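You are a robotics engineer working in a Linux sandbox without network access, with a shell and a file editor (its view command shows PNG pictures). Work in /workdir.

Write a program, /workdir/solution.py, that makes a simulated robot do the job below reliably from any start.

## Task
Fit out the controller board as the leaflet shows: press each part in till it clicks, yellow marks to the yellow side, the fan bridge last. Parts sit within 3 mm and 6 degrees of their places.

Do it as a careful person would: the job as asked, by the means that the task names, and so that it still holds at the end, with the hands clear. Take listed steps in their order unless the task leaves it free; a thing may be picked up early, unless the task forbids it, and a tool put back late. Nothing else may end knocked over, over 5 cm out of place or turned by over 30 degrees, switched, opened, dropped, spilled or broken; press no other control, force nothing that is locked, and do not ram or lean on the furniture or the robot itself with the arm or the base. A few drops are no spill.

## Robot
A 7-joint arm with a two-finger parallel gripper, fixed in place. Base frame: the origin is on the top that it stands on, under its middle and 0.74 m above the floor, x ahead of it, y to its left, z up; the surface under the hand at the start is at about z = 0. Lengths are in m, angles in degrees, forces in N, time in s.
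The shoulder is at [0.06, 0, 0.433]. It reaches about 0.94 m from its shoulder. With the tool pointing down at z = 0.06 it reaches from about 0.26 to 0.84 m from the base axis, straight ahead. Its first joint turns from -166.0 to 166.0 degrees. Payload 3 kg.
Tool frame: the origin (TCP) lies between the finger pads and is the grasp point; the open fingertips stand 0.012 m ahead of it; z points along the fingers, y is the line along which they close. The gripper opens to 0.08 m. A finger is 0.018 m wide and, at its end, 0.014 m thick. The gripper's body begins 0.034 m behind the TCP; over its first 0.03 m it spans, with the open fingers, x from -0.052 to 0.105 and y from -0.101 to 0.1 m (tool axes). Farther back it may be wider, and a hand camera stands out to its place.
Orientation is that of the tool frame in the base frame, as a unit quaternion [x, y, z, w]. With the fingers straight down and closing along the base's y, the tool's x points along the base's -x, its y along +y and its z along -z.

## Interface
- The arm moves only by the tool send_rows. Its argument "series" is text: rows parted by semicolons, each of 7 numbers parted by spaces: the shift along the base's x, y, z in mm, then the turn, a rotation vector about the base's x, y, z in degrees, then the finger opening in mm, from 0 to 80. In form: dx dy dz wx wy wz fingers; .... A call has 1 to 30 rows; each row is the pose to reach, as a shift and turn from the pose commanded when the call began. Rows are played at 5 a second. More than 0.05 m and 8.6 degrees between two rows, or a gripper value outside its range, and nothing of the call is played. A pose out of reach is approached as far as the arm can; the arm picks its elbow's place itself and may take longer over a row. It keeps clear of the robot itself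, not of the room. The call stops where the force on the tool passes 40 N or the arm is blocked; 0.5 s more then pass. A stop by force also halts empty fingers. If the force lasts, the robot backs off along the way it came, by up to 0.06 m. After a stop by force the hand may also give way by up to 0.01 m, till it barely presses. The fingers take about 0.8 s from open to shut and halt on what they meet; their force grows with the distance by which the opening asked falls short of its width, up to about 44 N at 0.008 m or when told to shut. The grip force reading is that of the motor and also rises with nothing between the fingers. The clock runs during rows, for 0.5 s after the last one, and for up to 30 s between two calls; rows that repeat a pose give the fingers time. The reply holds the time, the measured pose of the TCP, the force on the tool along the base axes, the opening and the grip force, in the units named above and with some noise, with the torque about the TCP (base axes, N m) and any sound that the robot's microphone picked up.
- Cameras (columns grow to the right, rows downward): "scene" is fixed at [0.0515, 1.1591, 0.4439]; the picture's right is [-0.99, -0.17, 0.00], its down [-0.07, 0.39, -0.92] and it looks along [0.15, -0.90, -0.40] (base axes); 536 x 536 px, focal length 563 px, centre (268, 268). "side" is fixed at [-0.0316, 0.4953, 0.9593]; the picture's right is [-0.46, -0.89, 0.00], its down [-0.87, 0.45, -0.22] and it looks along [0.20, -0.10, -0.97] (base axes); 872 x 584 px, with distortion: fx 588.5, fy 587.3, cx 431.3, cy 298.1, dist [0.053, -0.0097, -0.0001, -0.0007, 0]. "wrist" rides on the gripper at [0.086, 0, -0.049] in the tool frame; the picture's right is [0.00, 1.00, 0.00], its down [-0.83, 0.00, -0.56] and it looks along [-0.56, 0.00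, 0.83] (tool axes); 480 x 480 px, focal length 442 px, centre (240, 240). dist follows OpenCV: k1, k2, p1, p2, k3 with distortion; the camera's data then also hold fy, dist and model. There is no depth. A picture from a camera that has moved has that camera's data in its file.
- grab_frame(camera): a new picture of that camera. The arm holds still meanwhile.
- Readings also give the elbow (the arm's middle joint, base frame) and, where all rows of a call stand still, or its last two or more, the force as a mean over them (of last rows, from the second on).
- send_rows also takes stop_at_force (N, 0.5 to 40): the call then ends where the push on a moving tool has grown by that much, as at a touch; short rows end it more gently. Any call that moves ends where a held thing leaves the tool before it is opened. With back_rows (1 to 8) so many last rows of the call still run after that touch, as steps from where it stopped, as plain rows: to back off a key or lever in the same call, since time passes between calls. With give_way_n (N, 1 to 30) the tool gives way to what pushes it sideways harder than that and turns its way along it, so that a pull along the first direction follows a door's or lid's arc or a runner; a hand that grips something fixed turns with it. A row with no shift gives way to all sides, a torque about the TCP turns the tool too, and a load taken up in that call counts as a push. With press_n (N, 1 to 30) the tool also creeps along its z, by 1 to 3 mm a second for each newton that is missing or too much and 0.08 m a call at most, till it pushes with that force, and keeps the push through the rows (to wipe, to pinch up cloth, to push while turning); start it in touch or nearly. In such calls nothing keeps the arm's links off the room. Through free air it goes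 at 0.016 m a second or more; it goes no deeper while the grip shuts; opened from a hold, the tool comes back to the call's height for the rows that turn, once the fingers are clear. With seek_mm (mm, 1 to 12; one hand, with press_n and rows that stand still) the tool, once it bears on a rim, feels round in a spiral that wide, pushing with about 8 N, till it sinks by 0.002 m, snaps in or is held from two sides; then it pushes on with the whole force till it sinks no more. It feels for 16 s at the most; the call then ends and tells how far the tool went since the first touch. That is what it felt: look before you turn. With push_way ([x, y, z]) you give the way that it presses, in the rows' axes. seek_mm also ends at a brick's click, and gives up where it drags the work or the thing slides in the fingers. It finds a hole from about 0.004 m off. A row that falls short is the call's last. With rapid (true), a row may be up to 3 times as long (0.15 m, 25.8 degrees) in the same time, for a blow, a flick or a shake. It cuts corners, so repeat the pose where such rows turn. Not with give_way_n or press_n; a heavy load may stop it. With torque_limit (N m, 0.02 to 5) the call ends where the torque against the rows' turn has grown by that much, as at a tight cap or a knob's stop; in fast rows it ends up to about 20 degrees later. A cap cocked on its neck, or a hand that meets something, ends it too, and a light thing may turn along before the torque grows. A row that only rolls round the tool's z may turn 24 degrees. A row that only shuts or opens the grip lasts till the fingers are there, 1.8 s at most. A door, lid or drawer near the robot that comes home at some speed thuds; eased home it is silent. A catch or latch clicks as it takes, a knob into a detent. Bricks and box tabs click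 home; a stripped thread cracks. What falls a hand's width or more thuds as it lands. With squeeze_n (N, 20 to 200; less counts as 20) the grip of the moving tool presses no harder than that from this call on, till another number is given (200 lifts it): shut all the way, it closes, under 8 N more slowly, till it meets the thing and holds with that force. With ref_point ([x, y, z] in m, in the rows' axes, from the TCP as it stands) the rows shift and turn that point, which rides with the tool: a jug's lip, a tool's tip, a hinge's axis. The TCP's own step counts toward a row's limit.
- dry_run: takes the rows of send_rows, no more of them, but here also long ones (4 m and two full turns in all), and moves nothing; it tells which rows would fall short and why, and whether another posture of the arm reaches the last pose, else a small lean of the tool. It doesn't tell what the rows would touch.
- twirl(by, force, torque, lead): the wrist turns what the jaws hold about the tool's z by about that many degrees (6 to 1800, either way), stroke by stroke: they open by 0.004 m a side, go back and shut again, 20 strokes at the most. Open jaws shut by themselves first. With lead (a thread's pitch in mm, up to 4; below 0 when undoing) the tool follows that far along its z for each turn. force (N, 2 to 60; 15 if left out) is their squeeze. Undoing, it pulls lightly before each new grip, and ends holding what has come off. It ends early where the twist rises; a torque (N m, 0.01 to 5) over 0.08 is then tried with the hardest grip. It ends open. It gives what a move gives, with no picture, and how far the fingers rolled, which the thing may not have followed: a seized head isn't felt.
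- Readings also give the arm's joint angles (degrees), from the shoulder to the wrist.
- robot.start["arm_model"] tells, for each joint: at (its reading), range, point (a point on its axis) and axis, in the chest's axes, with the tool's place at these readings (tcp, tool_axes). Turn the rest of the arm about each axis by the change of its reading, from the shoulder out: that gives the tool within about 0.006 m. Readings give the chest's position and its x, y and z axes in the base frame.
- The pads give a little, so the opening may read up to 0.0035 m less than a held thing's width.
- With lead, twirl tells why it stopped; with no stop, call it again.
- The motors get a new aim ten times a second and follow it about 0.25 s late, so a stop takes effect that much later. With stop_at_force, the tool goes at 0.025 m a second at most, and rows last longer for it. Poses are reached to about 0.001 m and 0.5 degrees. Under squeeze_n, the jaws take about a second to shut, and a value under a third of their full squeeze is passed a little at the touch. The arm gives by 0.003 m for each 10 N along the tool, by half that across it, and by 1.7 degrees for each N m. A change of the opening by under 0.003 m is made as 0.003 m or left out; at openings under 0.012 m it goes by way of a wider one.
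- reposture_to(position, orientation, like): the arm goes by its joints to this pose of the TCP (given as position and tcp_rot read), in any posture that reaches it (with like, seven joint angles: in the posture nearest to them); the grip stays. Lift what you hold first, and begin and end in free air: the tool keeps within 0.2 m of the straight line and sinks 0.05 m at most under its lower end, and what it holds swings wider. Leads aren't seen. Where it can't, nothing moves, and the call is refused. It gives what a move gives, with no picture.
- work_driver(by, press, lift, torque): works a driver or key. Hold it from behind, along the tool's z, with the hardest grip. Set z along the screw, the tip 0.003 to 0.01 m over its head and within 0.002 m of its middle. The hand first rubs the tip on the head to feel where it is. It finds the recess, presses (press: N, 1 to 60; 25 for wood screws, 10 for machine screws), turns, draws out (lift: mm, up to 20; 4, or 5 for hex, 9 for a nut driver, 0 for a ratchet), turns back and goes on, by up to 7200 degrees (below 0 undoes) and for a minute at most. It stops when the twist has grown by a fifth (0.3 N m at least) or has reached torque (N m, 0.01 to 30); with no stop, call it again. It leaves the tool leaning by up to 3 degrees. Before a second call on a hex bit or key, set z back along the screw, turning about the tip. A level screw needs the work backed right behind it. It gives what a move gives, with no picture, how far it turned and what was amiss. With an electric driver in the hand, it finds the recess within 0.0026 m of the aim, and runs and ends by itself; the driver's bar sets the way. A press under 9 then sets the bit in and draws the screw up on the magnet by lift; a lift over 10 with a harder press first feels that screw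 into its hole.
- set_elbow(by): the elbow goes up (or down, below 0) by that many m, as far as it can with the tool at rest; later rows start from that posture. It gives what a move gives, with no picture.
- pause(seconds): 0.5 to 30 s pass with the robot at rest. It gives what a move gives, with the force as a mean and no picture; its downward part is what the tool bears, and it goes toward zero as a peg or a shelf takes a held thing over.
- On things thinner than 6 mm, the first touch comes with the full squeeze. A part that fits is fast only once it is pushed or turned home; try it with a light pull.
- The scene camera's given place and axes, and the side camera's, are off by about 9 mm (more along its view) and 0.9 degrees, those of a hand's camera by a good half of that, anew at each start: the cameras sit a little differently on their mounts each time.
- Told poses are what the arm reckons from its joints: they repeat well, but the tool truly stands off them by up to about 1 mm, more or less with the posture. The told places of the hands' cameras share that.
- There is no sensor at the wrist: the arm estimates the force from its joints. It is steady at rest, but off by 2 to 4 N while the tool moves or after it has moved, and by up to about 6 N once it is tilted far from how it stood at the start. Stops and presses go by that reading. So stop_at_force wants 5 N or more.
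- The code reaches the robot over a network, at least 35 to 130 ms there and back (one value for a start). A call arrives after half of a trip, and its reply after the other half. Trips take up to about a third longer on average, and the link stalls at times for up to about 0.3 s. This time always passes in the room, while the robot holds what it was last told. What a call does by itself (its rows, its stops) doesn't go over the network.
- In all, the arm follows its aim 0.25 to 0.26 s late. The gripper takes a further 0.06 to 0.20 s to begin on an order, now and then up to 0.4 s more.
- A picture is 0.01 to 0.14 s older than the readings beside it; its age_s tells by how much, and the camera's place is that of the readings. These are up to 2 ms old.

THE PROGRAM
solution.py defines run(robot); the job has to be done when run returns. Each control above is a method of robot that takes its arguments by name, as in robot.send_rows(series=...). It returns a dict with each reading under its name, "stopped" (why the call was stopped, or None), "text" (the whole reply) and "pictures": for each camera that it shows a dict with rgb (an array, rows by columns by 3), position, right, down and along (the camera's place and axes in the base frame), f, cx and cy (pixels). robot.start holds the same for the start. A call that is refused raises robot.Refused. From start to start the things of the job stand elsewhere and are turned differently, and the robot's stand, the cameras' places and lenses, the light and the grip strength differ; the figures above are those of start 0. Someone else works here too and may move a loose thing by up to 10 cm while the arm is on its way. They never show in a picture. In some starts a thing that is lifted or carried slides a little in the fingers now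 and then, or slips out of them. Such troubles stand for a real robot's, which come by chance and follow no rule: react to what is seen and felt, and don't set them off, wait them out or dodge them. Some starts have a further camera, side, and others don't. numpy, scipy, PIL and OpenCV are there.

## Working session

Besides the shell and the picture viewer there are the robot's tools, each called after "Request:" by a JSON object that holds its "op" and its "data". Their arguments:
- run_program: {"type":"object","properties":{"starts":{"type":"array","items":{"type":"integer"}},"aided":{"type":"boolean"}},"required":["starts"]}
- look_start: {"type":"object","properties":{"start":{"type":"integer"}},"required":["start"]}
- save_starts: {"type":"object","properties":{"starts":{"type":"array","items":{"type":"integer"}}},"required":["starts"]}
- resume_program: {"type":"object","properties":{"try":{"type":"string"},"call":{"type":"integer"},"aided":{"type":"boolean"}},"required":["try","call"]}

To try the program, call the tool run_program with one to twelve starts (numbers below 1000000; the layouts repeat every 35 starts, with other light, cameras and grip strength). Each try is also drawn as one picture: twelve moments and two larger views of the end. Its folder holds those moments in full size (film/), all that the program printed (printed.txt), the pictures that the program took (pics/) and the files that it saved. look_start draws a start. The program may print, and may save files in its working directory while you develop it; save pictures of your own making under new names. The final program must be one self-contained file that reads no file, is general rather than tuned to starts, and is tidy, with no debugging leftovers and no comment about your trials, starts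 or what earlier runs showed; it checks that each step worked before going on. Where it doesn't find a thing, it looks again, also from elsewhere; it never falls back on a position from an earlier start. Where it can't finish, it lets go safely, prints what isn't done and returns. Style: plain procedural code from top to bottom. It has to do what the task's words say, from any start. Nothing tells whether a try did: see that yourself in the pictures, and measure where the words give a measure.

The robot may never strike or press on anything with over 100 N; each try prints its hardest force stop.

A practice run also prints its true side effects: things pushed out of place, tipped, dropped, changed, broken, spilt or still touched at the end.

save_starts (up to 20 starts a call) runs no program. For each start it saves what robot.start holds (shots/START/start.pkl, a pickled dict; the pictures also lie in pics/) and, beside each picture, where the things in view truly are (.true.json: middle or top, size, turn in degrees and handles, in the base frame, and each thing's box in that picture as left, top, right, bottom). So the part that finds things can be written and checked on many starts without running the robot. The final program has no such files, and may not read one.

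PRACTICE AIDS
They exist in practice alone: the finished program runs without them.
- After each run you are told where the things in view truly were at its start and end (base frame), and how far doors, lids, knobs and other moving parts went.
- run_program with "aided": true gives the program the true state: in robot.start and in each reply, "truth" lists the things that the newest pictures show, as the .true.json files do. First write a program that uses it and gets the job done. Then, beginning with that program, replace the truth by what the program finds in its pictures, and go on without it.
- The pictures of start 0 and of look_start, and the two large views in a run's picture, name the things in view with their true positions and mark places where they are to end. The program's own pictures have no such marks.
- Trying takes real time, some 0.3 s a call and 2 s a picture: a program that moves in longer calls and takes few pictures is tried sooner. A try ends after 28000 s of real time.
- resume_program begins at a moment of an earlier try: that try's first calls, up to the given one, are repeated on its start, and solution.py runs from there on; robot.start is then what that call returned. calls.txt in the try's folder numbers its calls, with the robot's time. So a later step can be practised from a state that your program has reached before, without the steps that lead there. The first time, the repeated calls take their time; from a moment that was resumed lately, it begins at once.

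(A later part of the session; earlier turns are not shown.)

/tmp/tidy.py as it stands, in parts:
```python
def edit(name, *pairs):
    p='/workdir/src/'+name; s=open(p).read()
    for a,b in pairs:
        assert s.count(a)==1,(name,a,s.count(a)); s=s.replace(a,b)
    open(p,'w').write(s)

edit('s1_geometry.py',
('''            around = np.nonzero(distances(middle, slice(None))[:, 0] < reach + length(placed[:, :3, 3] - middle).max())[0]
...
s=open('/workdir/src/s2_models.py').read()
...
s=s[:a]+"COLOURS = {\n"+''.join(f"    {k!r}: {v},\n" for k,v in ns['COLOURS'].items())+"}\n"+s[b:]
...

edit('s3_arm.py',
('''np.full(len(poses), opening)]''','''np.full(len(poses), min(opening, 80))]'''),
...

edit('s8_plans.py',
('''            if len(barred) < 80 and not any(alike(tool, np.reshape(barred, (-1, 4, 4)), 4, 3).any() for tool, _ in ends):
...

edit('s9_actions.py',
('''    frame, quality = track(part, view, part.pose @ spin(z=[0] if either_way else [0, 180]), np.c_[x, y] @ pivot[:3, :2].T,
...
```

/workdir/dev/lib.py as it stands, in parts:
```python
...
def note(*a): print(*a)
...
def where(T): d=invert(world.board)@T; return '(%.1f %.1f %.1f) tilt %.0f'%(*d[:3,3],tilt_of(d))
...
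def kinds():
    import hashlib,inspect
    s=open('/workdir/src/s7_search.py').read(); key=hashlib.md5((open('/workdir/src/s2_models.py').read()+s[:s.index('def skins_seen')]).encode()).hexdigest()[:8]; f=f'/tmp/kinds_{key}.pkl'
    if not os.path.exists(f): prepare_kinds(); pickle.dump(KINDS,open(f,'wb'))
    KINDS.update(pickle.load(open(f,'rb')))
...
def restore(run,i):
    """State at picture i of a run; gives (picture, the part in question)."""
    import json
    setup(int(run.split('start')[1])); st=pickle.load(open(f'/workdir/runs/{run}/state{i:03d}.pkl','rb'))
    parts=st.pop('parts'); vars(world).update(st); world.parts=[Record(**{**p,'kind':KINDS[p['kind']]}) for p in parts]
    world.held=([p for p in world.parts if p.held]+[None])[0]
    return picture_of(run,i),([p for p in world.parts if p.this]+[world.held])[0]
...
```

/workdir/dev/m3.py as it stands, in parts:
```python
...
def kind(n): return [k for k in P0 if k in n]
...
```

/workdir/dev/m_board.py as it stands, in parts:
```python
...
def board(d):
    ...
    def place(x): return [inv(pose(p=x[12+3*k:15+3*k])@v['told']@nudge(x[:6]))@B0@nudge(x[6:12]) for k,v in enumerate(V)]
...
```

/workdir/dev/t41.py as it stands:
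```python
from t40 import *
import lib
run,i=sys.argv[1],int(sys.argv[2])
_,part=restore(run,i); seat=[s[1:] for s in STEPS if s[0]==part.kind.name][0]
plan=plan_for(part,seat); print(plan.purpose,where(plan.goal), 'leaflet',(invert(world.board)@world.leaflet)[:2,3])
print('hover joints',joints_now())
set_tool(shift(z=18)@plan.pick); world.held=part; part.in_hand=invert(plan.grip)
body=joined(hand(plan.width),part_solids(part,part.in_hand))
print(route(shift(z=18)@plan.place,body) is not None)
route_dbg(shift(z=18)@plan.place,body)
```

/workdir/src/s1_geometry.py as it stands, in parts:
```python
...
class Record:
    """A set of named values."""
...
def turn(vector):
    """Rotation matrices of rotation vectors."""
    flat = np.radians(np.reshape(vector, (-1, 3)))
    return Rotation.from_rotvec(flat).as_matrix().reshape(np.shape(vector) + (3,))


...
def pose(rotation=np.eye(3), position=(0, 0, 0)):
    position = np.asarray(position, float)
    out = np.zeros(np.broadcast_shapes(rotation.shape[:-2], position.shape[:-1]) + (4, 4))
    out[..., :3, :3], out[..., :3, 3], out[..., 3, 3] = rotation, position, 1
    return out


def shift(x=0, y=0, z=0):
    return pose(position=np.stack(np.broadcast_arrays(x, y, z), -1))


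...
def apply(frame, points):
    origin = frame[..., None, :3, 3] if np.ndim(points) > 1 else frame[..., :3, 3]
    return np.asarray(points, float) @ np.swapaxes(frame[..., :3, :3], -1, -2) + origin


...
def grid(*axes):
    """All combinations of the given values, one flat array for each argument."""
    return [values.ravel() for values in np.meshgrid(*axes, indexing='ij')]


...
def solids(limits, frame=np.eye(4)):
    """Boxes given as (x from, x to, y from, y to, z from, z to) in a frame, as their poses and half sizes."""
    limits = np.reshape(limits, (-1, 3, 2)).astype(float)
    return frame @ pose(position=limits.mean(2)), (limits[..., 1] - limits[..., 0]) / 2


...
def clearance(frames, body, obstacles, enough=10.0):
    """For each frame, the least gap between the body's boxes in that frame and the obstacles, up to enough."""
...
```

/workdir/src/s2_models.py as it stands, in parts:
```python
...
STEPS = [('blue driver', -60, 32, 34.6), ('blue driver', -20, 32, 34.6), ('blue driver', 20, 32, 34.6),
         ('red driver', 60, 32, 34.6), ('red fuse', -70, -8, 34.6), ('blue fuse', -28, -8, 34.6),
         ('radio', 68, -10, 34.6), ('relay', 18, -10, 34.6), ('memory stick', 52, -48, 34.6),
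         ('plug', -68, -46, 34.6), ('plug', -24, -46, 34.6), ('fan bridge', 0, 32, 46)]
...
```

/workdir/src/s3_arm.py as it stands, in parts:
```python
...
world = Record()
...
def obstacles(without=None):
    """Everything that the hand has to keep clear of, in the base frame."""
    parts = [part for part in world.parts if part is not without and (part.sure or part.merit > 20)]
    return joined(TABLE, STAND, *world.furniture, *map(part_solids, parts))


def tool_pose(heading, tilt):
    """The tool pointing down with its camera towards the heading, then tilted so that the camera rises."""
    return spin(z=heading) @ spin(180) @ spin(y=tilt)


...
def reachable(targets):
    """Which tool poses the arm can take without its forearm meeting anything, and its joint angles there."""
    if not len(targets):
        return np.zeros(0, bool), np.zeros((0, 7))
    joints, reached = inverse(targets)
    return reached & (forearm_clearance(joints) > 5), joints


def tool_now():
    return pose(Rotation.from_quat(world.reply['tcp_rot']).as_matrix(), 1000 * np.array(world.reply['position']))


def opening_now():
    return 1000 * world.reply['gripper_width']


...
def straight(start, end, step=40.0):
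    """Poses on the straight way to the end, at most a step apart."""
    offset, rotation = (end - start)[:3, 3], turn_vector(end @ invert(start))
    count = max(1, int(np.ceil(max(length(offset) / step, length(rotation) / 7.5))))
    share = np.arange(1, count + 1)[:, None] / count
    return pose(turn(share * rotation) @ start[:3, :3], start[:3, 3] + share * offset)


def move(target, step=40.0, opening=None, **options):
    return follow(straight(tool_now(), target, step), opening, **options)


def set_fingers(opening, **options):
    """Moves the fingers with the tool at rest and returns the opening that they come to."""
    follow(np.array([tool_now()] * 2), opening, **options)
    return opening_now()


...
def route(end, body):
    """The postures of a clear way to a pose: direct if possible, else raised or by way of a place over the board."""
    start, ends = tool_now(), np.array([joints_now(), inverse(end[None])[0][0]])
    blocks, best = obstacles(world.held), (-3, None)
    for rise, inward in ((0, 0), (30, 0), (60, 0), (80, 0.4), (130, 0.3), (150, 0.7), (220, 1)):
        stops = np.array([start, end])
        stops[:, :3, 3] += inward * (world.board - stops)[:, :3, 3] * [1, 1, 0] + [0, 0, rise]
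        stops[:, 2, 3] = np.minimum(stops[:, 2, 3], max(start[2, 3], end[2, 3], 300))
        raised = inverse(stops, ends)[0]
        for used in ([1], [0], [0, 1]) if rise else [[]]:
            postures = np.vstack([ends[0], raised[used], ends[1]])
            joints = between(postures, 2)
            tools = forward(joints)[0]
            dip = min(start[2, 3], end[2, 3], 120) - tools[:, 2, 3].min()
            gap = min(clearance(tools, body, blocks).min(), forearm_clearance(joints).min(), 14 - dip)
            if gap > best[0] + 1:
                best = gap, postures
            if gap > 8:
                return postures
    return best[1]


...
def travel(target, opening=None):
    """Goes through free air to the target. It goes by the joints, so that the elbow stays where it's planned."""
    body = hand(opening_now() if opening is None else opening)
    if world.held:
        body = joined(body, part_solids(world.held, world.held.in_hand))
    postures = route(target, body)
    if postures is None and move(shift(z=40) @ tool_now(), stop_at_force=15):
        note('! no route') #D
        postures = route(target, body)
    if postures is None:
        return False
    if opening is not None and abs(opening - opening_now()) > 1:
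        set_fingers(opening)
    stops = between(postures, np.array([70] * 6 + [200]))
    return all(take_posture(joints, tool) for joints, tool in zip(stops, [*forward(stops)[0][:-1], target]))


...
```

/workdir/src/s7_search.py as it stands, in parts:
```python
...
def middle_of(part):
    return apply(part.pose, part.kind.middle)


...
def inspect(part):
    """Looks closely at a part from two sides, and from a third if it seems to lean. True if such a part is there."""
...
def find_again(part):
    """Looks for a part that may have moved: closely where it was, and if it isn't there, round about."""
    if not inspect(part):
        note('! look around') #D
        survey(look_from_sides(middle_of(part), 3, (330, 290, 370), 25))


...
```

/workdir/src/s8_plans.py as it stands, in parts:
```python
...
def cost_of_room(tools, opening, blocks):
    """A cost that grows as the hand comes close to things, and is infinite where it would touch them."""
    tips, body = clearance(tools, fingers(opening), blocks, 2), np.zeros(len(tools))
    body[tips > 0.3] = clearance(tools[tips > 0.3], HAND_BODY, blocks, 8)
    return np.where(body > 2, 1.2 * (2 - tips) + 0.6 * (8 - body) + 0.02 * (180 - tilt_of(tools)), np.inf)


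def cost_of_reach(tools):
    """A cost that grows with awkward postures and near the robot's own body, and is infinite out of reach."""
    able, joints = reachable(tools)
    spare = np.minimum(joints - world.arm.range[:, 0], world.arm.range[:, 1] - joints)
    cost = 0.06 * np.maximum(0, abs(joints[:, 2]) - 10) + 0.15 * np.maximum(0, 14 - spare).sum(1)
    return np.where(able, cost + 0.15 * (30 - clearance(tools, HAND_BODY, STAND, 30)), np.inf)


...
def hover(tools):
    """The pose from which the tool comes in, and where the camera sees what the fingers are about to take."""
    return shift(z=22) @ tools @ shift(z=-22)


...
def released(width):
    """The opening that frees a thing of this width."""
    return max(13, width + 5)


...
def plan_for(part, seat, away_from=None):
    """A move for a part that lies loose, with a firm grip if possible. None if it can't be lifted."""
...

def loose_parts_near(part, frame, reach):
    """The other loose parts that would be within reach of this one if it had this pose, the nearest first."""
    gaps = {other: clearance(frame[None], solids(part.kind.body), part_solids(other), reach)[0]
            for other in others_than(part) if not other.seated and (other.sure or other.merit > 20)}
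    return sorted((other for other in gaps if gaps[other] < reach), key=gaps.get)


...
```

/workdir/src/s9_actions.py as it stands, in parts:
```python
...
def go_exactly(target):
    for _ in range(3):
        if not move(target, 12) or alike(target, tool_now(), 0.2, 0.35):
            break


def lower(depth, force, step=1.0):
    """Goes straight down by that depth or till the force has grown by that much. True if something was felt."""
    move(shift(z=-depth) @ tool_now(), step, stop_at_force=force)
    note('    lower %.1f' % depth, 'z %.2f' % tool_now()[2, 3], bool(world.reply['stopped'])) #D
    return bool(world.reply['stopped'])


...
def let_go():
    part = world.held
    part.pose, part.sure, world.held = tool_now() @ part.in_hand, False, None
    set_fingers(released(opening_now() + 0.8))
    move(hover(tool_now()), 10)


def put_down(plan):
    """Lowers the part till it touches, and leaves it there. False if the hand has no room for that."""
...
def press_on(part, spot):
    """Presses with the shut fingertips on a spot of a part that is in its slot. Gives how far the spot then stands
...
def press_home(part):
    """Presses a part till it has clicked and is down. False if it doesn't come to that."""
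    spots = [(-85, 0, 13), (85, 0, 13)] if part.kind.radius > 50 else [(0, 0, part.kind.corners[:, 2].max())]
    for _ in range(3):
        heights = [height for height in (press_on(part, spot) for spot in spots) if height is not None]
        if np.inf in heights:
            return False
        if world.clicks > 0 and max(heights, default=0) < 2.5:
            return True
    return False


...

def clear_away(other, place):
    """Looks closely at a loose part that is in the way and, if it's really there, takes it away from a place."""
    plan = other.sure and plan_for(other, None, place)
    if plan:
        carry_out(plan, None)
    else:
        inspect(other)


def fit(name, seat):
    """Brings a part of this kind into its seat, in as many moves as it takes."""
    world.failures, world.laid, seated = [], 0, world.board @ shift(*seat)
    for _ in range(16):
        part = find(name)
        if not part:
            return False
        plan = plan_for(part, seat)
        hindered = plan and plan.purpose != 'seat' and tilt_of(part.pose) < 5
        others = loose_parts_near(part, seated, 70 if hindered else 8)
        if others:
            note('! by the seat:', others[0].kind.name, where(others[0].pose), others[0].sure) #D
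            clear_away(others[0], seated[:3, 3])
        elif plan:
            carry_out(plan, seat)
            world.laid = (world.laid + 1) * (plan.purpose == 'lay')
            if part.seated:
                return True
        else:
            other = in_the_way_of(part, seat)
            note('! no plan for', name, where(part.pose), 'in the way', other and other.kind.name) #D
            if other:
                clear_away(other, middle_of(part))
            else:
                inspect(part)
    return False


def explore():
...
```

```bash
cd /workdir; export OMP_NUM_THREADS=1 OPENBLAS_NUM_THREADS=1; cat > /tmp/e2.py <<'E'
exec(open('/tmp/tidy.py').read().split("edit('s1")[0])
edit('s3_arm.py',
('''    """The postures of a clear way to a pose: direct if possible, else raised or by way of a place over the board."""
''','''    """The postures of a clear way to a pose: direct if possible, else raised, nearer to the board's middle, or with the
    hand set upright. None if there is no such way."""
'''),
('''    for rise, inward in ((0, 0), (30, 0), (60, 0), (80, 0.4), (130, 0.3), (150, 0.7), (220, 1)):
        stops = np.array([start, end])
''','''    for rise, inward, upright in ((0, 0, 0), (30, 0, 0), (60, 0, 0), (80, 0.4, 0), (130, 0.3, 0), (150, 0.7, 0),
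                                  (100, 0, 1), (160, 0.3, 1), (220, 0, 1), (220, 1, 0), (220, 1, 1)):
        stops = np.array([start, end])
        stops[:, :3, :3] = turn(upright * np.degrees(np.cross(stops[:, :3, 2], [0, 0, -1]))) @ stops[:, :3, :3]
'''),
('''    if postures is None and move(shift(z=40) @ tool_now(), stop_at_force=15):
        note('! no route') #D
''','''    if postures is None: note('! no route') #D
    if postures is None and tool_now()[2, 3] < 200 and move(shift(z=40) @ tool_now(), stop_at_force=15):
'''))
edit('s8_plans.py',
('''def loose_parts_near(part, frame, reach):''','''def slide_plan(part):
    """For a part that can't be gripped: a pose of the shut hand on its top, and a shift that takes it from there to a
    place where the fingers have more room. None if there is none."""
    blocks, corners = obstacles(part), apply(part.pose, part.kind.corners)
    top, foot = corners[corners[:, 2] > corners[:, 2].max() - 1.5], shift(*middle_of(part)[:2], corners[:, 2].min())
    x, y, heading = grid((-7, 0, 7), (-12, -6, 0, 6, 12), np.arange(0, 360, 15))
    tools = pose(position=top.mean(0)) @ tool_pose(heading, 0) @ shift(x, y, -12)
    cost = cost_of_room(tools, 0, blocks) + cost_of_reach(tools) + 0.3 * np.hypot(x, y)
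    tools = tools[np.argsort(cost)[:min(20, (cost < np.inf).sum())]]
    distance, way = grid((20, 32, 45), np.radians(np.arange(0, 360, 15)))
    slides = shift(distance * np.cos(way), distance * np.sin(way))
    slides = slides[clearance(slides @ foot, solids([(-1, 1, -1, 1, -5, -3)]), blocks, 1) < 0]
    tries, opening = foot @ shift(z=14) @ tool_pose(np.arange(0, 360, 15), 0), min(2 * part.kind.radius + 8, 55)
    room = np.array([(cost_of_room(slide @ tries, opening, blocks) < np.inf).sum() for slide in slides])
    for slide in slides[np.argsort(-room, kind='stable')]:
        steps = straight(np.eye(4), slide, 3)
        gaps = clearance(shift(z=2) @ np.r_[[np.eye(4)], steps] @ part.pose, solids(part.kind.body), blocks, 1)
        for tool in tools if gaps.min() > min(gaps[0], 0) - 0.5 else []:
            if cost_of_room(steps @ tool, 0, blocks).max() < np.inf and reachable(steps @ tool)[0].all():
                return Record(part=part, tool=tool, slide=slide)
    return None


def loose_parts_near(part, frame, reach):'''))
edit('s9_actions.py',
('''    set_fingers(released(opening_now() + 0.8))
    move(hover(tool_now()), 10)
''','''    set_fingers(released(opening_now() + 0.8))
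    away = hover(tool_now())
    if not move(away, 10):
        move(away, 10, stop_at_force=15)
'''),
('''    """Presses a part till it has clicked and is down. False if it doesn't come to that."""''',
 '''    """Presses a part till it has clicked and is down. Where the hand can't get at it, the click has to do."""'''),
('''        heights = [height for height in (press_on(part, spot) for spot in spots) if height is not None]
        if np.inf in heights:
            return False
        if world.clicks > 0 and max(heights, default=0) < 2.5:
            return True
    return False
''','''        heights = [press_on(part, spot) for spot in spots]
        if np.inf in heights:
            return False
        if world.clicks > 0 and None not in heights and max(heights) < 2.5:
            return True
    return world.clicks > 0 and None in heights
'''),
('''def clear_away(other, place):''','''def slide_free(part):
    """Sets the shut fingertips lightly on a part that can't be gripped and slides it to a more open place."""
    plan = slide_plan(part)
    note('! slide', part.kind.name, where(part.pose), plan and where(plan.slide @ part.pose)) #D
    if plan and travel(shift(z=25) @ plan.tool, 0):
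        go_exactly(shift(z=25) @ plan.tool)
        if lower(29, 6, 1.5):
            move(shift(z=-1.5) @ tool_now())
            move(plan.slide @ tool_now(), 3, stop_at_force=20)
            part.pose, part.sure = plan.slide @ part.pose, False
        move(shift(z=25) @ tool_now(), 10)
    find_again(part)


def clear_away(other, place):'''),
('''            else:
                inspect(part)
    return False
''','''            else:
                slide_free(part)
    return False
'''))
E
python /tmp/e2.py; dev/build.sh; sed -i 's/^route_dbg.*//' dev/t41.py; python dev/t41.py 038_start99 60;  python dev/t41.py 038_start99 83; python dev/t41.py 038_start74 48; python dev/t41.py 035_start62 86; cat > dev/t42.py <<'E'
from lib import *
kinds()
run,i,names=sys.argv[1],int(sys.argv[2]),sys.argv[3:]; restore(run,i); world.held=None; world.failures=[]
for part in list(world.parts):
    if (part.kind.name in names or not names and part.merit>100) and not part.seated:
        t=time.time(); seat=[s[1:] for s in STEPS if s[0]==part.kind.name][0]
        pl=slide_plan(part); print(part.kind.name,where(part.pose),'->',pl and (where(pl.slide@part.pose),where(pl.tool)),'%.1fs'%(time.time()-t))
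        if pl and names:
            part.pose=pl.slide@part.pose; p=plan_for(part,seat); print('   then',p and (p.purpose,p.firm,p.width))
E
python dev/t42.py 038_start77 59 'blue fuse';  python dev/t42.py 038_start77 54 'blue fuse'; python dev/t42.py 038_start77 59
```

```text
1978 solution.py
slot (-205.0 -48.6 21.8) tilt 0 leaflet [-70.62 189.89]
hover joints [-107.4   43.2    0.3  125.6   24.    67.4    5.5]
True
stand (246.1 94.5 19.5) tilt 4 leaflet [-70.62 189.89]
hover joints [-20.8  41.9 -23.3 163.4  40.5 -14.2  76.7]
True
stand (-174.0 -87.2 19.4) tilt 14 leaflet [-99.28 168.5 ]
hover joints [ 96.   53.6 -14.8  99.2 -60.4  19.4 115.2]
True
stand (270.1 58.1 18.9) tilt 2 leaflet [-39.96 188.75]
hover joints [  46.9   37.2    2.8  124.5    4.4   48.1 -173.7]
True
blue fuse (-65.8 86.2 14.1) tilt 90 -> ('(-38.2 102.2 14.1) tilt 90', '(-61.6 89.9 28.6) tilt 180') 0.2s
   then ('lay', True, np.float64(19.299999999999997))
blue fuse (-57.6 98.6 14.1) tilt 90 -> ('(-12.6 98.6 14.1) tilt 90', '(-57.5 92.2 28.6) tilt 180') 0.2s
   then ('lay', True, np.float64(19.0))
fan bridge (-184.8 93.6 22.7) tilt 4 -> ('(-198.9 79.4 22.7) tilt 4', '(-166.2 74.5 60.0) tilt 180') 0.1s
plug (284.3 42.4 16.3) tilt 82 -> ('(298.4 56.6 16.3) tilt 82', '(294.9 40.6 37.6) tilt 180') 0.9s
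plug (156.7 56.6 18.3) tilt 88 -> ('(176.0 61.8 18.3) tilt 88', '(168.1 53.5 37.9) tilt 180') 0.2s
memory stick (260.9 -25.0 29.3) tilt 3 -> None 0.1s
radio (238.9 79.7 18.8) tilt 0 -> ('(224.8 65.6 18.8) tilt 0', '(239.3 78.8 40.6) tilt 180') 0.2s
blue fuse (-65.8 86.2 14.1) tilt 90 -> ('(-38.2 102.2 14.1) tilt 90', '(-61.6 89.9 28.6) tilt 180') 0.2s
```

```bash
cd /workdir; ls; wc -l src/*.py; cat dev/build.sh; cat dev/exp_relay.py
```

```text
__pycache__
all.txt
dev
lst.py
pics
runs
shots
solution.py
src
src_v1
src_v2
src_v3
src_v4
start0
stats_.py
   149 src/s1_geometry.py
   183 src/s2_models.py
   218 src/s3_arm.py
   125 src/s4_edges.py
   156 src/s5_pictures.py
   107 src/s6_colours.py
   403 src/s7_search.py
   267 src/s8_plans.py
   321 src/s9_actions.py
  1929 total
#!/bin/bash
cd /workdir
if [ "$1" = final ]; then cat src/s*.py | grep -v '#D$' > solution.py; else cat src/s*.py dev/trace.py > solution.py; fi
python -m py_compile solution.py && wc -l solution.py


def status(tag, seconds=1):
    world.reply = world.robot.pause(seconds=seconds)
    r = world.reply
    note(tag, 'z %.1f' % (tool_now()[2, 3] - world.z0), 'F', np.array(r['ft_force']), 'T', np.array(r['torque']), 'w %.1f' % opening_now(), 't %.0f' % r['time_s'])
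def truth_now(tag):
    p = take_picture()
    note('   ', tag, [(t['name'][:12], t['centre'], t['yaw'], t['tilt'], t.get('foot_top_z')) for t in TRUTH if 'relay' in t['name'] or 'kit' in t['name'] or 'control' in t['name']])
def _run(robot):
    connect(robot); prepare_kinds()
    s = robot.start['pictures']['scene']
    variant = [14147, 14779, 16995, 14082, 14876, 14735].index(round(s['position'][0] * 1e4 + s['f'] * 10))
    note('variant', variant)
    explore()
    part = find('relay'); plan = plan_for(part, STEPS[7][1:]); note('plan', describe(plan), where(part.pose))
    offset = invert(plan.part.pose) @ plan.pick
    travel(hover(plan.pick), plan.opening); still_there(part, True)
    target = part.pose @ offset
    move(shift(z=2) @ target, 8, stop_at_force=12); go_exactly(target); world.z0 = tool_now()[2, 3]
    status('before grip'); set_fingers(0); status('gripped'); truth_now('gripped')
    start = tool_now()
    move(shift(z=8) @ tool_now(), 1.5, stop_at_force=5); note('lift stopped', world.reply['stopped'], world.reply['ft_force']); status('lifted'); truth_now('lifted')
    base = shift(z=4) @ start; move(base); status('at 4')
    pivot = part.pose @ shift(z=-3)
    def rocked(up, vector):
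        return shift(z=up) @ pivot @ spin(*vector) @ invert(pivot) @ start
    if variant == 0:
        for i in range(8):
            status('hold', 10)
        truth_now('held')
        move(shift(z=8) @ start); 
        for i in range(4):
            status('hold', 10)
    elif variant == 4:
        way = invert(part.pose) @ world.board @ shift(210, 5, 22); sx = np.sign(way[0, 3])
        edge = part.pose @ shift(11.4 * sx, 0, 3.4)
        for a in range(5, 41, 5):
            move(shift(z=2 + a / 10) @ edge @ spin(y=a * sx) @ invert(edge) @ start, stop_at_force=25); status('pry %d' % a)
    else:
        for cycle in range(10):
            up = 3 + cycle * 0.8
            a = np.radians(np.arange(1, 25) * 45)
            vs = {1: np.c_[0 * a, 6 * np.sin(a), 0 * a], 2: np.c_[6 * np.sin(a), 0 * a, 0 * a], 3: np.c_[0 * a, 0 * a, 6 * np.sin(a)], 5: np.c_[4 * np.cos(a), 4 * np.sin(a), 0 * a]}[variant]
            follow(np.array([rocked(up, v) for v in vs] + [rocked(up, (0, 0, 0))]))
            note('   stop', world.reply['stopped']); status('cycle %d' % cycle)
            if cycle % 3 == 2: truth_now('')
    truth_now('end')
    move(shift(z=6) @ tool_now(), 1.5, stop_at_force=5); note('lift stopped', world.reply['stopped']); status('lifted'); truth_now('lifted')
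```

```bash
cd /workdir; cat src/s9*.py
```

```text
# --------------------------------------------------------------------------------------------------- handling the parts

def go_exactly(target):
    for _ in range(3):
        if not move(target, 12) or alike(target, tool_now(), 0.2, 0.35):
            break


def lower(depth, force, step=1.0):
    """Goes straight down by that depth or till the force has grown by that much. True if something was felt."""
    move(shift(z=-depth) @ tool_now(), step, stop_at_force=force)
    note('    lower %.1f' % depth, 'z %.2f' % tool_now()[2, 3], bool(world.reply['stopped'])) #D
    return bool(world.reply['stopped'])


def holding():
    return opening_now() > 2


def still_there(part, either_way):
    """Checks in a new picture that the part lies as expected, and corrects its place across the line of sight. Unless
    it may lie either way round, its yellow mark is checked too."""
    view, middle = among(take_picture(), others_than(part)), middle_of(part)
    sight = middle - camera_of(view)[:3, 3]
    pivot = pose(frame_along(sight / length(sight)), middle)
    x, y = grid(np.arange(-5, 5.1, 0.5), np.arange(-5, 5.1, 0.5))
    turned, swing = part.pose @ spin(z=[0] if either_way else [0, 180]), min(1, 30 / part.kind.radius)
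    spread = [1, 1, 0.2, swing, swing, 2 * swing]
    frame, quality = track(part, view, turned, np.c_[x, y] @ pivot[:3, :2].T, pivot, spread)
    moved = apply(frame, part.kind.middle) - middle
    note('  check moved', moved.round(1), angle_between(frame, part.pose).round(), *TRACKED) #D
    keep([view], Record(kind=part.kind, pose=frame), 'check') #D
    if quality < 0.08 or length(moved) > (4.5 if quality > 0.15 else 3) or angle_between(frame, part.pose) > 12:
        return False
    part.pose = pose(position=moved) @ part.pose
    return True


def draw_up():
    """Lifts the gripped part a little. Where its pins are wedged, keeps up a light pull till they slide out. False if
    they don't."""
    top = shift(z=18) @ tool_now()
    for _ in range(10):
        move(top, 2, stop_at_force=8)
        if not (world.reply['stopped'] and holding()):
            return True
        move(shift(z=4.5) @ tool_now())
        world.reply = world.robot.pause(seconds=12)
        note('! wedged', (tool_now() - top)[2, 3].round(1), world.reply['ft_force']) #D
    return False


def pick_up(plan):
    """Takes the part by the planned grip and lifts it a little. False if it isn't in the hand then."""
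    part, offset = plan.part, invert(plan.part.pose) @ plan.pick
    if not travel(hover(plan.pick), plan.opening):
        return False
    either_way = plan.purpose != 'seat' or not part.kind.keyed
    if not still_there(part, either_way) and cost_of_failures(plan.pick[None])[0] == 0:
        return False
    target = part.pose @ offset
    room = lowest(target, fingers(plan.opening)) - apply(part.pose, part.kind.corners)[:, 2].min()
    if move(shift(z=2) @ target, 8, stop_at_force=12):
        go_exactly(shift(z=-0.7 * (room < 1.5)) @ target)
        part.in_hand = pose(position=(invert(tool_now()) @ target)[:3, 3] * [1, 0, 1]) @ invert(plan.grip)
        width = set_fingers(0)
        note('  grip %.1f of %.1f' % (width, plan.width), 'room %.1f' % room, 'off', (tool_now() - target)[:3, 3].round(1)) #D
        plan.firm &= abs(width + 0.8 - plan.width) < 2.5
        if holding() and (plan.firm or plan.purpose not in ('seat', 'slot')) and draw_up():
            world.held = part
            return True
        set_fingers(max(plan.opening, width + 5))
    note('! no grip', (tool_now() - target)[:3, 3].round(1)) #D
    move(hover(target), 10)
    return False


def look_in_hand():
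    """Measures in a new picture how the part sits between the fingers, and gives the picture."""
    part, picture = world.held, take_picture()
    view, pads = among(picture, []), invert(part.in_hand) @ shift(z=8)
    part.pose = picture.tool @ part.in_hand
    spread = [0.3, 0.4, 0.3, 0.5, 1, 0.5]
    frame, quality = fit_edges(part.kind.model, [view], part.pose, spread, [4, 3, 2, 1.5, 1], pads)
    d = invert(pads) @ invert(part.pose) @ frame @ pads; note('  in hand', d[:3, 3].round(1), turn_vector(d).round(1), 'q %.2f' % quality) #D
    keep([view], Record(kind=part.kind, pose=frame), 'hand') #D
    if quality > 0.1:
        part.pose, part.in_hand = frame, invert(picture.tool) @ frame
    return picture


def seen_goal(picture, goal):
    """A place on the board, corrected so that the board round it agrees with the picture."""
    view = among(picture, world.parts, slice(0))
    guess, pivot = slide_onto_edges(BOARD, view, world.board, 10), invert(world.board) @ goal
    frame, quality = fit_edges(BOARD, [view], guess, [2, 2, 1.5, 0.3, 0.3, 0.4], [5, 3, 2, 1.5, 1], pivot)
    d = invert(goal) @ frame @ pivot; note('  board', d[:3, 3].round(1), turn_vector(d).round(1), 'q %.2f' % quality) #D
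    keep([view], Record(kind=Record(model=BOARD, middle=pivot[:3, 3], radius=25, name='board'), pose=frame), 'board') #D
    return frame @ pivot if quality > 0.12 else goal


def let_go():
    part = world.held
    part.pose, part.sure, world.held = tool_now() @ part.in_hand, False, None
    set_fingers(released(opening_now() + 0.8))
    away = hover(tool_now())
    if not move(away, 10):
        move(away, 10, stop_at_force=15)


def put_down(plan):
    """Lowers the part till it touches, and leaves it there. False if the hand has no room for that."""
    if plan.purpose == 'stand':
        look_in_hand()
    if plan.purpose != 'back' and not fits(plan):
        return False
    if move(shift(z=5) @ plan.goal @ invert(world.held.in_hand), 4, stop_at_force=10):
        lower(11, 6, 0.7)
    let_go()
    return True


def dip_in(plan):
    """Dips the held part here and there across a holder's slot till it sinks in, and leaves it there. False if it
    doesn't sink in."""
    part, depth = world.held, -world.held.kind.corners[:, 2].min()
    look_in_hand()
    for aside in np.array([1, -0.4, 2.4, -1.8, 3.8]) * np.copysign(1, part.in_hand[2, 1]):
        if not fits(plan):
            break
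        go_exactly(shift(z=depth + 2.5) @ plan.goal @ shift(y=aside) @ invert(part.in_hand))
        lower(depth + 2, 6, 0.7)
        note('  dipped at %.1f to %.1f' % (aside, height_over(plan.goal))) #D
        if height_over(plan.goal) < depth / 2:
            let_go()
            return True
        move(shift(z=depth + 3.5 - height_over(plan.goal)) @ tool_now())
    return False


def press_on(part, spot):
    """Presses with the shut fingertips on a spot of a part that is in its slot. Gives how far the spot then stands
    above its seated height: infinite if the part isn't felt there, and None if the hand can't get there."""
    depth = -part.kind.corners[:, 2].min()
    tools = pose(position=apply(part.pose, spot)) @ tool_pose(np.arange(0, 360, 15), 0) @ shift(z=-12)
    cost = cost_of_room(tools, 0, obstacles(part)) + cost_of_reach(tools) + 0.02 * angle_between(tools, tool_now())
    tool, height = tools[cost.argmin()], np.inf
    if cost.min() == np.inf or not travel(shift(z=depth + 20) @ tool, 0):
        note('! no press') #D
        return None
    go_exactly(shift(z=depth + 3) @ tool)
    if lower(depth + 7, 6, 1.5) and -2 < (tool_now() - tool)[2, 3] < depth + 1.5:
        note('  touch at %.1f' % (tool_now() - tool)[2, 3]) #D
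        lower(depth + 16, 34, 1.5)
        height = (tool_now() - tool)[2, 3]
    note('  pressed to %.1f' % (tool_now() - tool)[2, 3], 'clicks', world.clicks) #D
    move(shift(z=depth + 20) @ tool, 15)
    return height


def press_home(part):
    """Presses a part till it has clicked and is down. Where the hand can't get at it, the click has to do."""
    spots = [(-85, 0, 13), (85, 0, 13)] if part.kind.radius > 50 else [(0, 0, part.kind.corners[:, 2].max())]
    for _ in range(3):
        heights = [press_on(part, spot) for spot in spots]
        if np.inf in heights:
            return False
        if world.clicks > 0 and None not in heights and max(heights) < 2.5:
            return True
    return world.clicks > 0 and None in heights


def height_over(goal):
    return (tool_now() @ world.held.in_hand - goal)[2, 3]


def insert(plan):
    """Feels for the socket's slot with the held part and presses it home. False if it's still in the hand then."""
    part, depth = world.held, -world.held.kind.corners[:, 2].min()
    for twist in (0, 1, -1):
        go_exactly(shift(z=depth + 4) @ plan.goal @ invert(part.in_hand))
        if not holding():
            break
        goal, world.clicks = seen_goal(look_in_hand(), plan.goal), 0
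        if not fits(plan):
            break
        go_exactly(shift(z=depth + 1.5) @ goal @ spin(z=twist * 50 / part.kind.radius) @ invert(part.in_hand))
        send(rows_text(tool_now(), np.array([tool_now()] * 10), 0), press_n=30, seek_mm=2.5, push_way=[0, 0, -1])
        note('  sought to', (invert(goal) @ tool_now() @ part.in_hand)[:3, 3].round(1), 'of', depth, 'clicks', world.clicks, 'width %.1f' % opening_now()) #D
        if holding() and (world.clicks > 0 or height_over(goal) < depth - 1.5):
            let_go()
            part.pose = goal
            part.sure = part.seated = press_home(part)
            return True
        move(shift(z=max(4, depth + 4 - height_over(goal))) @ tool_now())
    return False


def fits(plan):
    """Whether the part is still held, and the hand has room at the planned place as the part sits in it now."""
    tools = (plan.goal @ invert(world.held.in_hand))[None]
    room = clearance(tools, hand(opening_now()), obstacles(world.held), 2)[0]
    return holding() and room > -1.5 and reachable(tools)[0][0]


def carry_out(plan, seat):
    """Brings the part to the planned place. If that fails, finds another for the grip as it is, or puts it back."""
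    part, back = plan.part, Record(purpose='back', goal=plan.part.pose, firm=False)
    note('plan', part.kind.name, describe(plan), 't=%.0f' % world.reply['time_s']) #D
    if not pick_up(plan):
        world.failures.append(plan.pick)
    for attempt in range(4):
        if not world.held:
            break
        arrived = holding() and travel(shift(z=18) @ plan.goal @ invert(part.in_hand))
        deliver = {'seat': insert, 'slot': dip_in}.get(plan.purpose, put_down)
        if holding() and (arrived or plan is back) and deliver(plan):
            break
        if holding():
            world.failures.append(plan.place)
            grip = Record(width=opening_now(), opening=0, frame=tool_now() @ part.in_hand, firm=True,
                          poses=invert(part.in_hand)[None], cost=np.zeros(1))
            plan = attempt < 2 and best_plan(part, [grip], None if plan.purpose == 'seat' else seat) or back
            note('! replan', 'back' if plan is back else describe(plan)) #D
        else:
            note('! dropped') #D
            part.pose, world.held = pose(position=[*tool_now()[:2, 3], KIT_TOP]), None
    if not part.seated:
        find_again(part)


def slide_free(part):
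    """Sets the shut fingertips lightly on a part that can't be gripped and slides it to a more open place."""
    plan = slide_plan(part)
    note('! slide', part.kind.name, where(part.pose), plan and where(plan.slide @ part.pose)) #D
    if plan and travel(shift(z=25) @ plan.tool, 0):
        go_exactly(shift(z=25) @ plan.tool)
        if lower(29, 6, 1.5):
            move(shift(z=-1.5) @ tool_now())
            move(plan.slide @ tool_now(), 3, stop_at_force=20)
            part.pose, part.sure = plan.slide @ part.pose, False
        move(shift(z=25) @ tool_now(), 10)
    find_again(part)


def clear_away(other, place):
    """Looks closely at a loose part that is in the way and, if it's really there, takes it away from a place."""
    plan = other.sure and plan_for(other, None, place)
    if plan:
        carry_out(plan, None)
    else:
        inspect(other)


def fit(name, seat):
    """Brings a part of this kind into its seat, in as many moves as it takes."""
    world.failures, world.laid, seated = [], 0, world.board @ shift(*seat)
    for _ in range(16):
        part = find(name)
        if not part:
            return False
        plan = plan_for(part, seat)
        hindered = plan and plan.purpose != 'seat' and tilt_of(part.pose) < 5
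        others = loose_parts_near(part, seated, 70 if hindered else 8)
        if others:
            note('! by the seat:', others[0].kind.name, where(others[0].pose), others[0].sure) #D
            clear_away(others[0], seated[:3, 3])
        elif plan:
            carry_out(plan, seat)
            world.laid = (world.laid + 1) * (plan.purpose == 'lay')
            if part.seated:
                return True
        else:
            other = in_the_way_of(part, seat)
            note('! no plan for', name, where(part.pose), 'in the way', other and other.kind.name) #D
            if other:
                clear_away(other, middle_of(part))
            else:
                slide_free(part)
    return False


def explore():
    """Finds the board, what stands round it, and the loose parts. False if the board isn't found."""
    pictures = learn_scene() or learn_scene()
    if not pictures:
        return False
    learn_white(pictures)
    foot = find_leaflet(pictures)
    world.leaflet = world.board @ shift(y=240) if foot is None else foot
    if foot is not None:
        world.furniture[1] = leaflet_solids(foot @ shift(y=-3), 215)
    world.furniture.append(cloth_solids(pictures))
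    dump(pictures) #D
    survey(pictures)
    return True


def withdraw():
    """Sets down what may still be held, and takes the open hand up and clear."""
    if world.held:
        lower(tool_now()[2, 3], 6, 2)
        let_go()
    move(shift(z=max(0, 200 - tool_now()[2, 3])) @ tool_now(), stop_at_force=15)
    set_fingers(80)


def run(robot):
    connect(robot)
    prepare_kinds()
    undone = list(STEPS)
    try:
        if explore():
            while undone and fit(undone[0][0], undone[0][1:]):
                undone.pop(0)
    except robot.Refused as refusal:
        print(f'The robot refused a move: {refusal}')
    withdraw()
    print('Not fitted: ' + ', '.join(step[0] for step in undone) if undone else 'All parts are fitted.')
```

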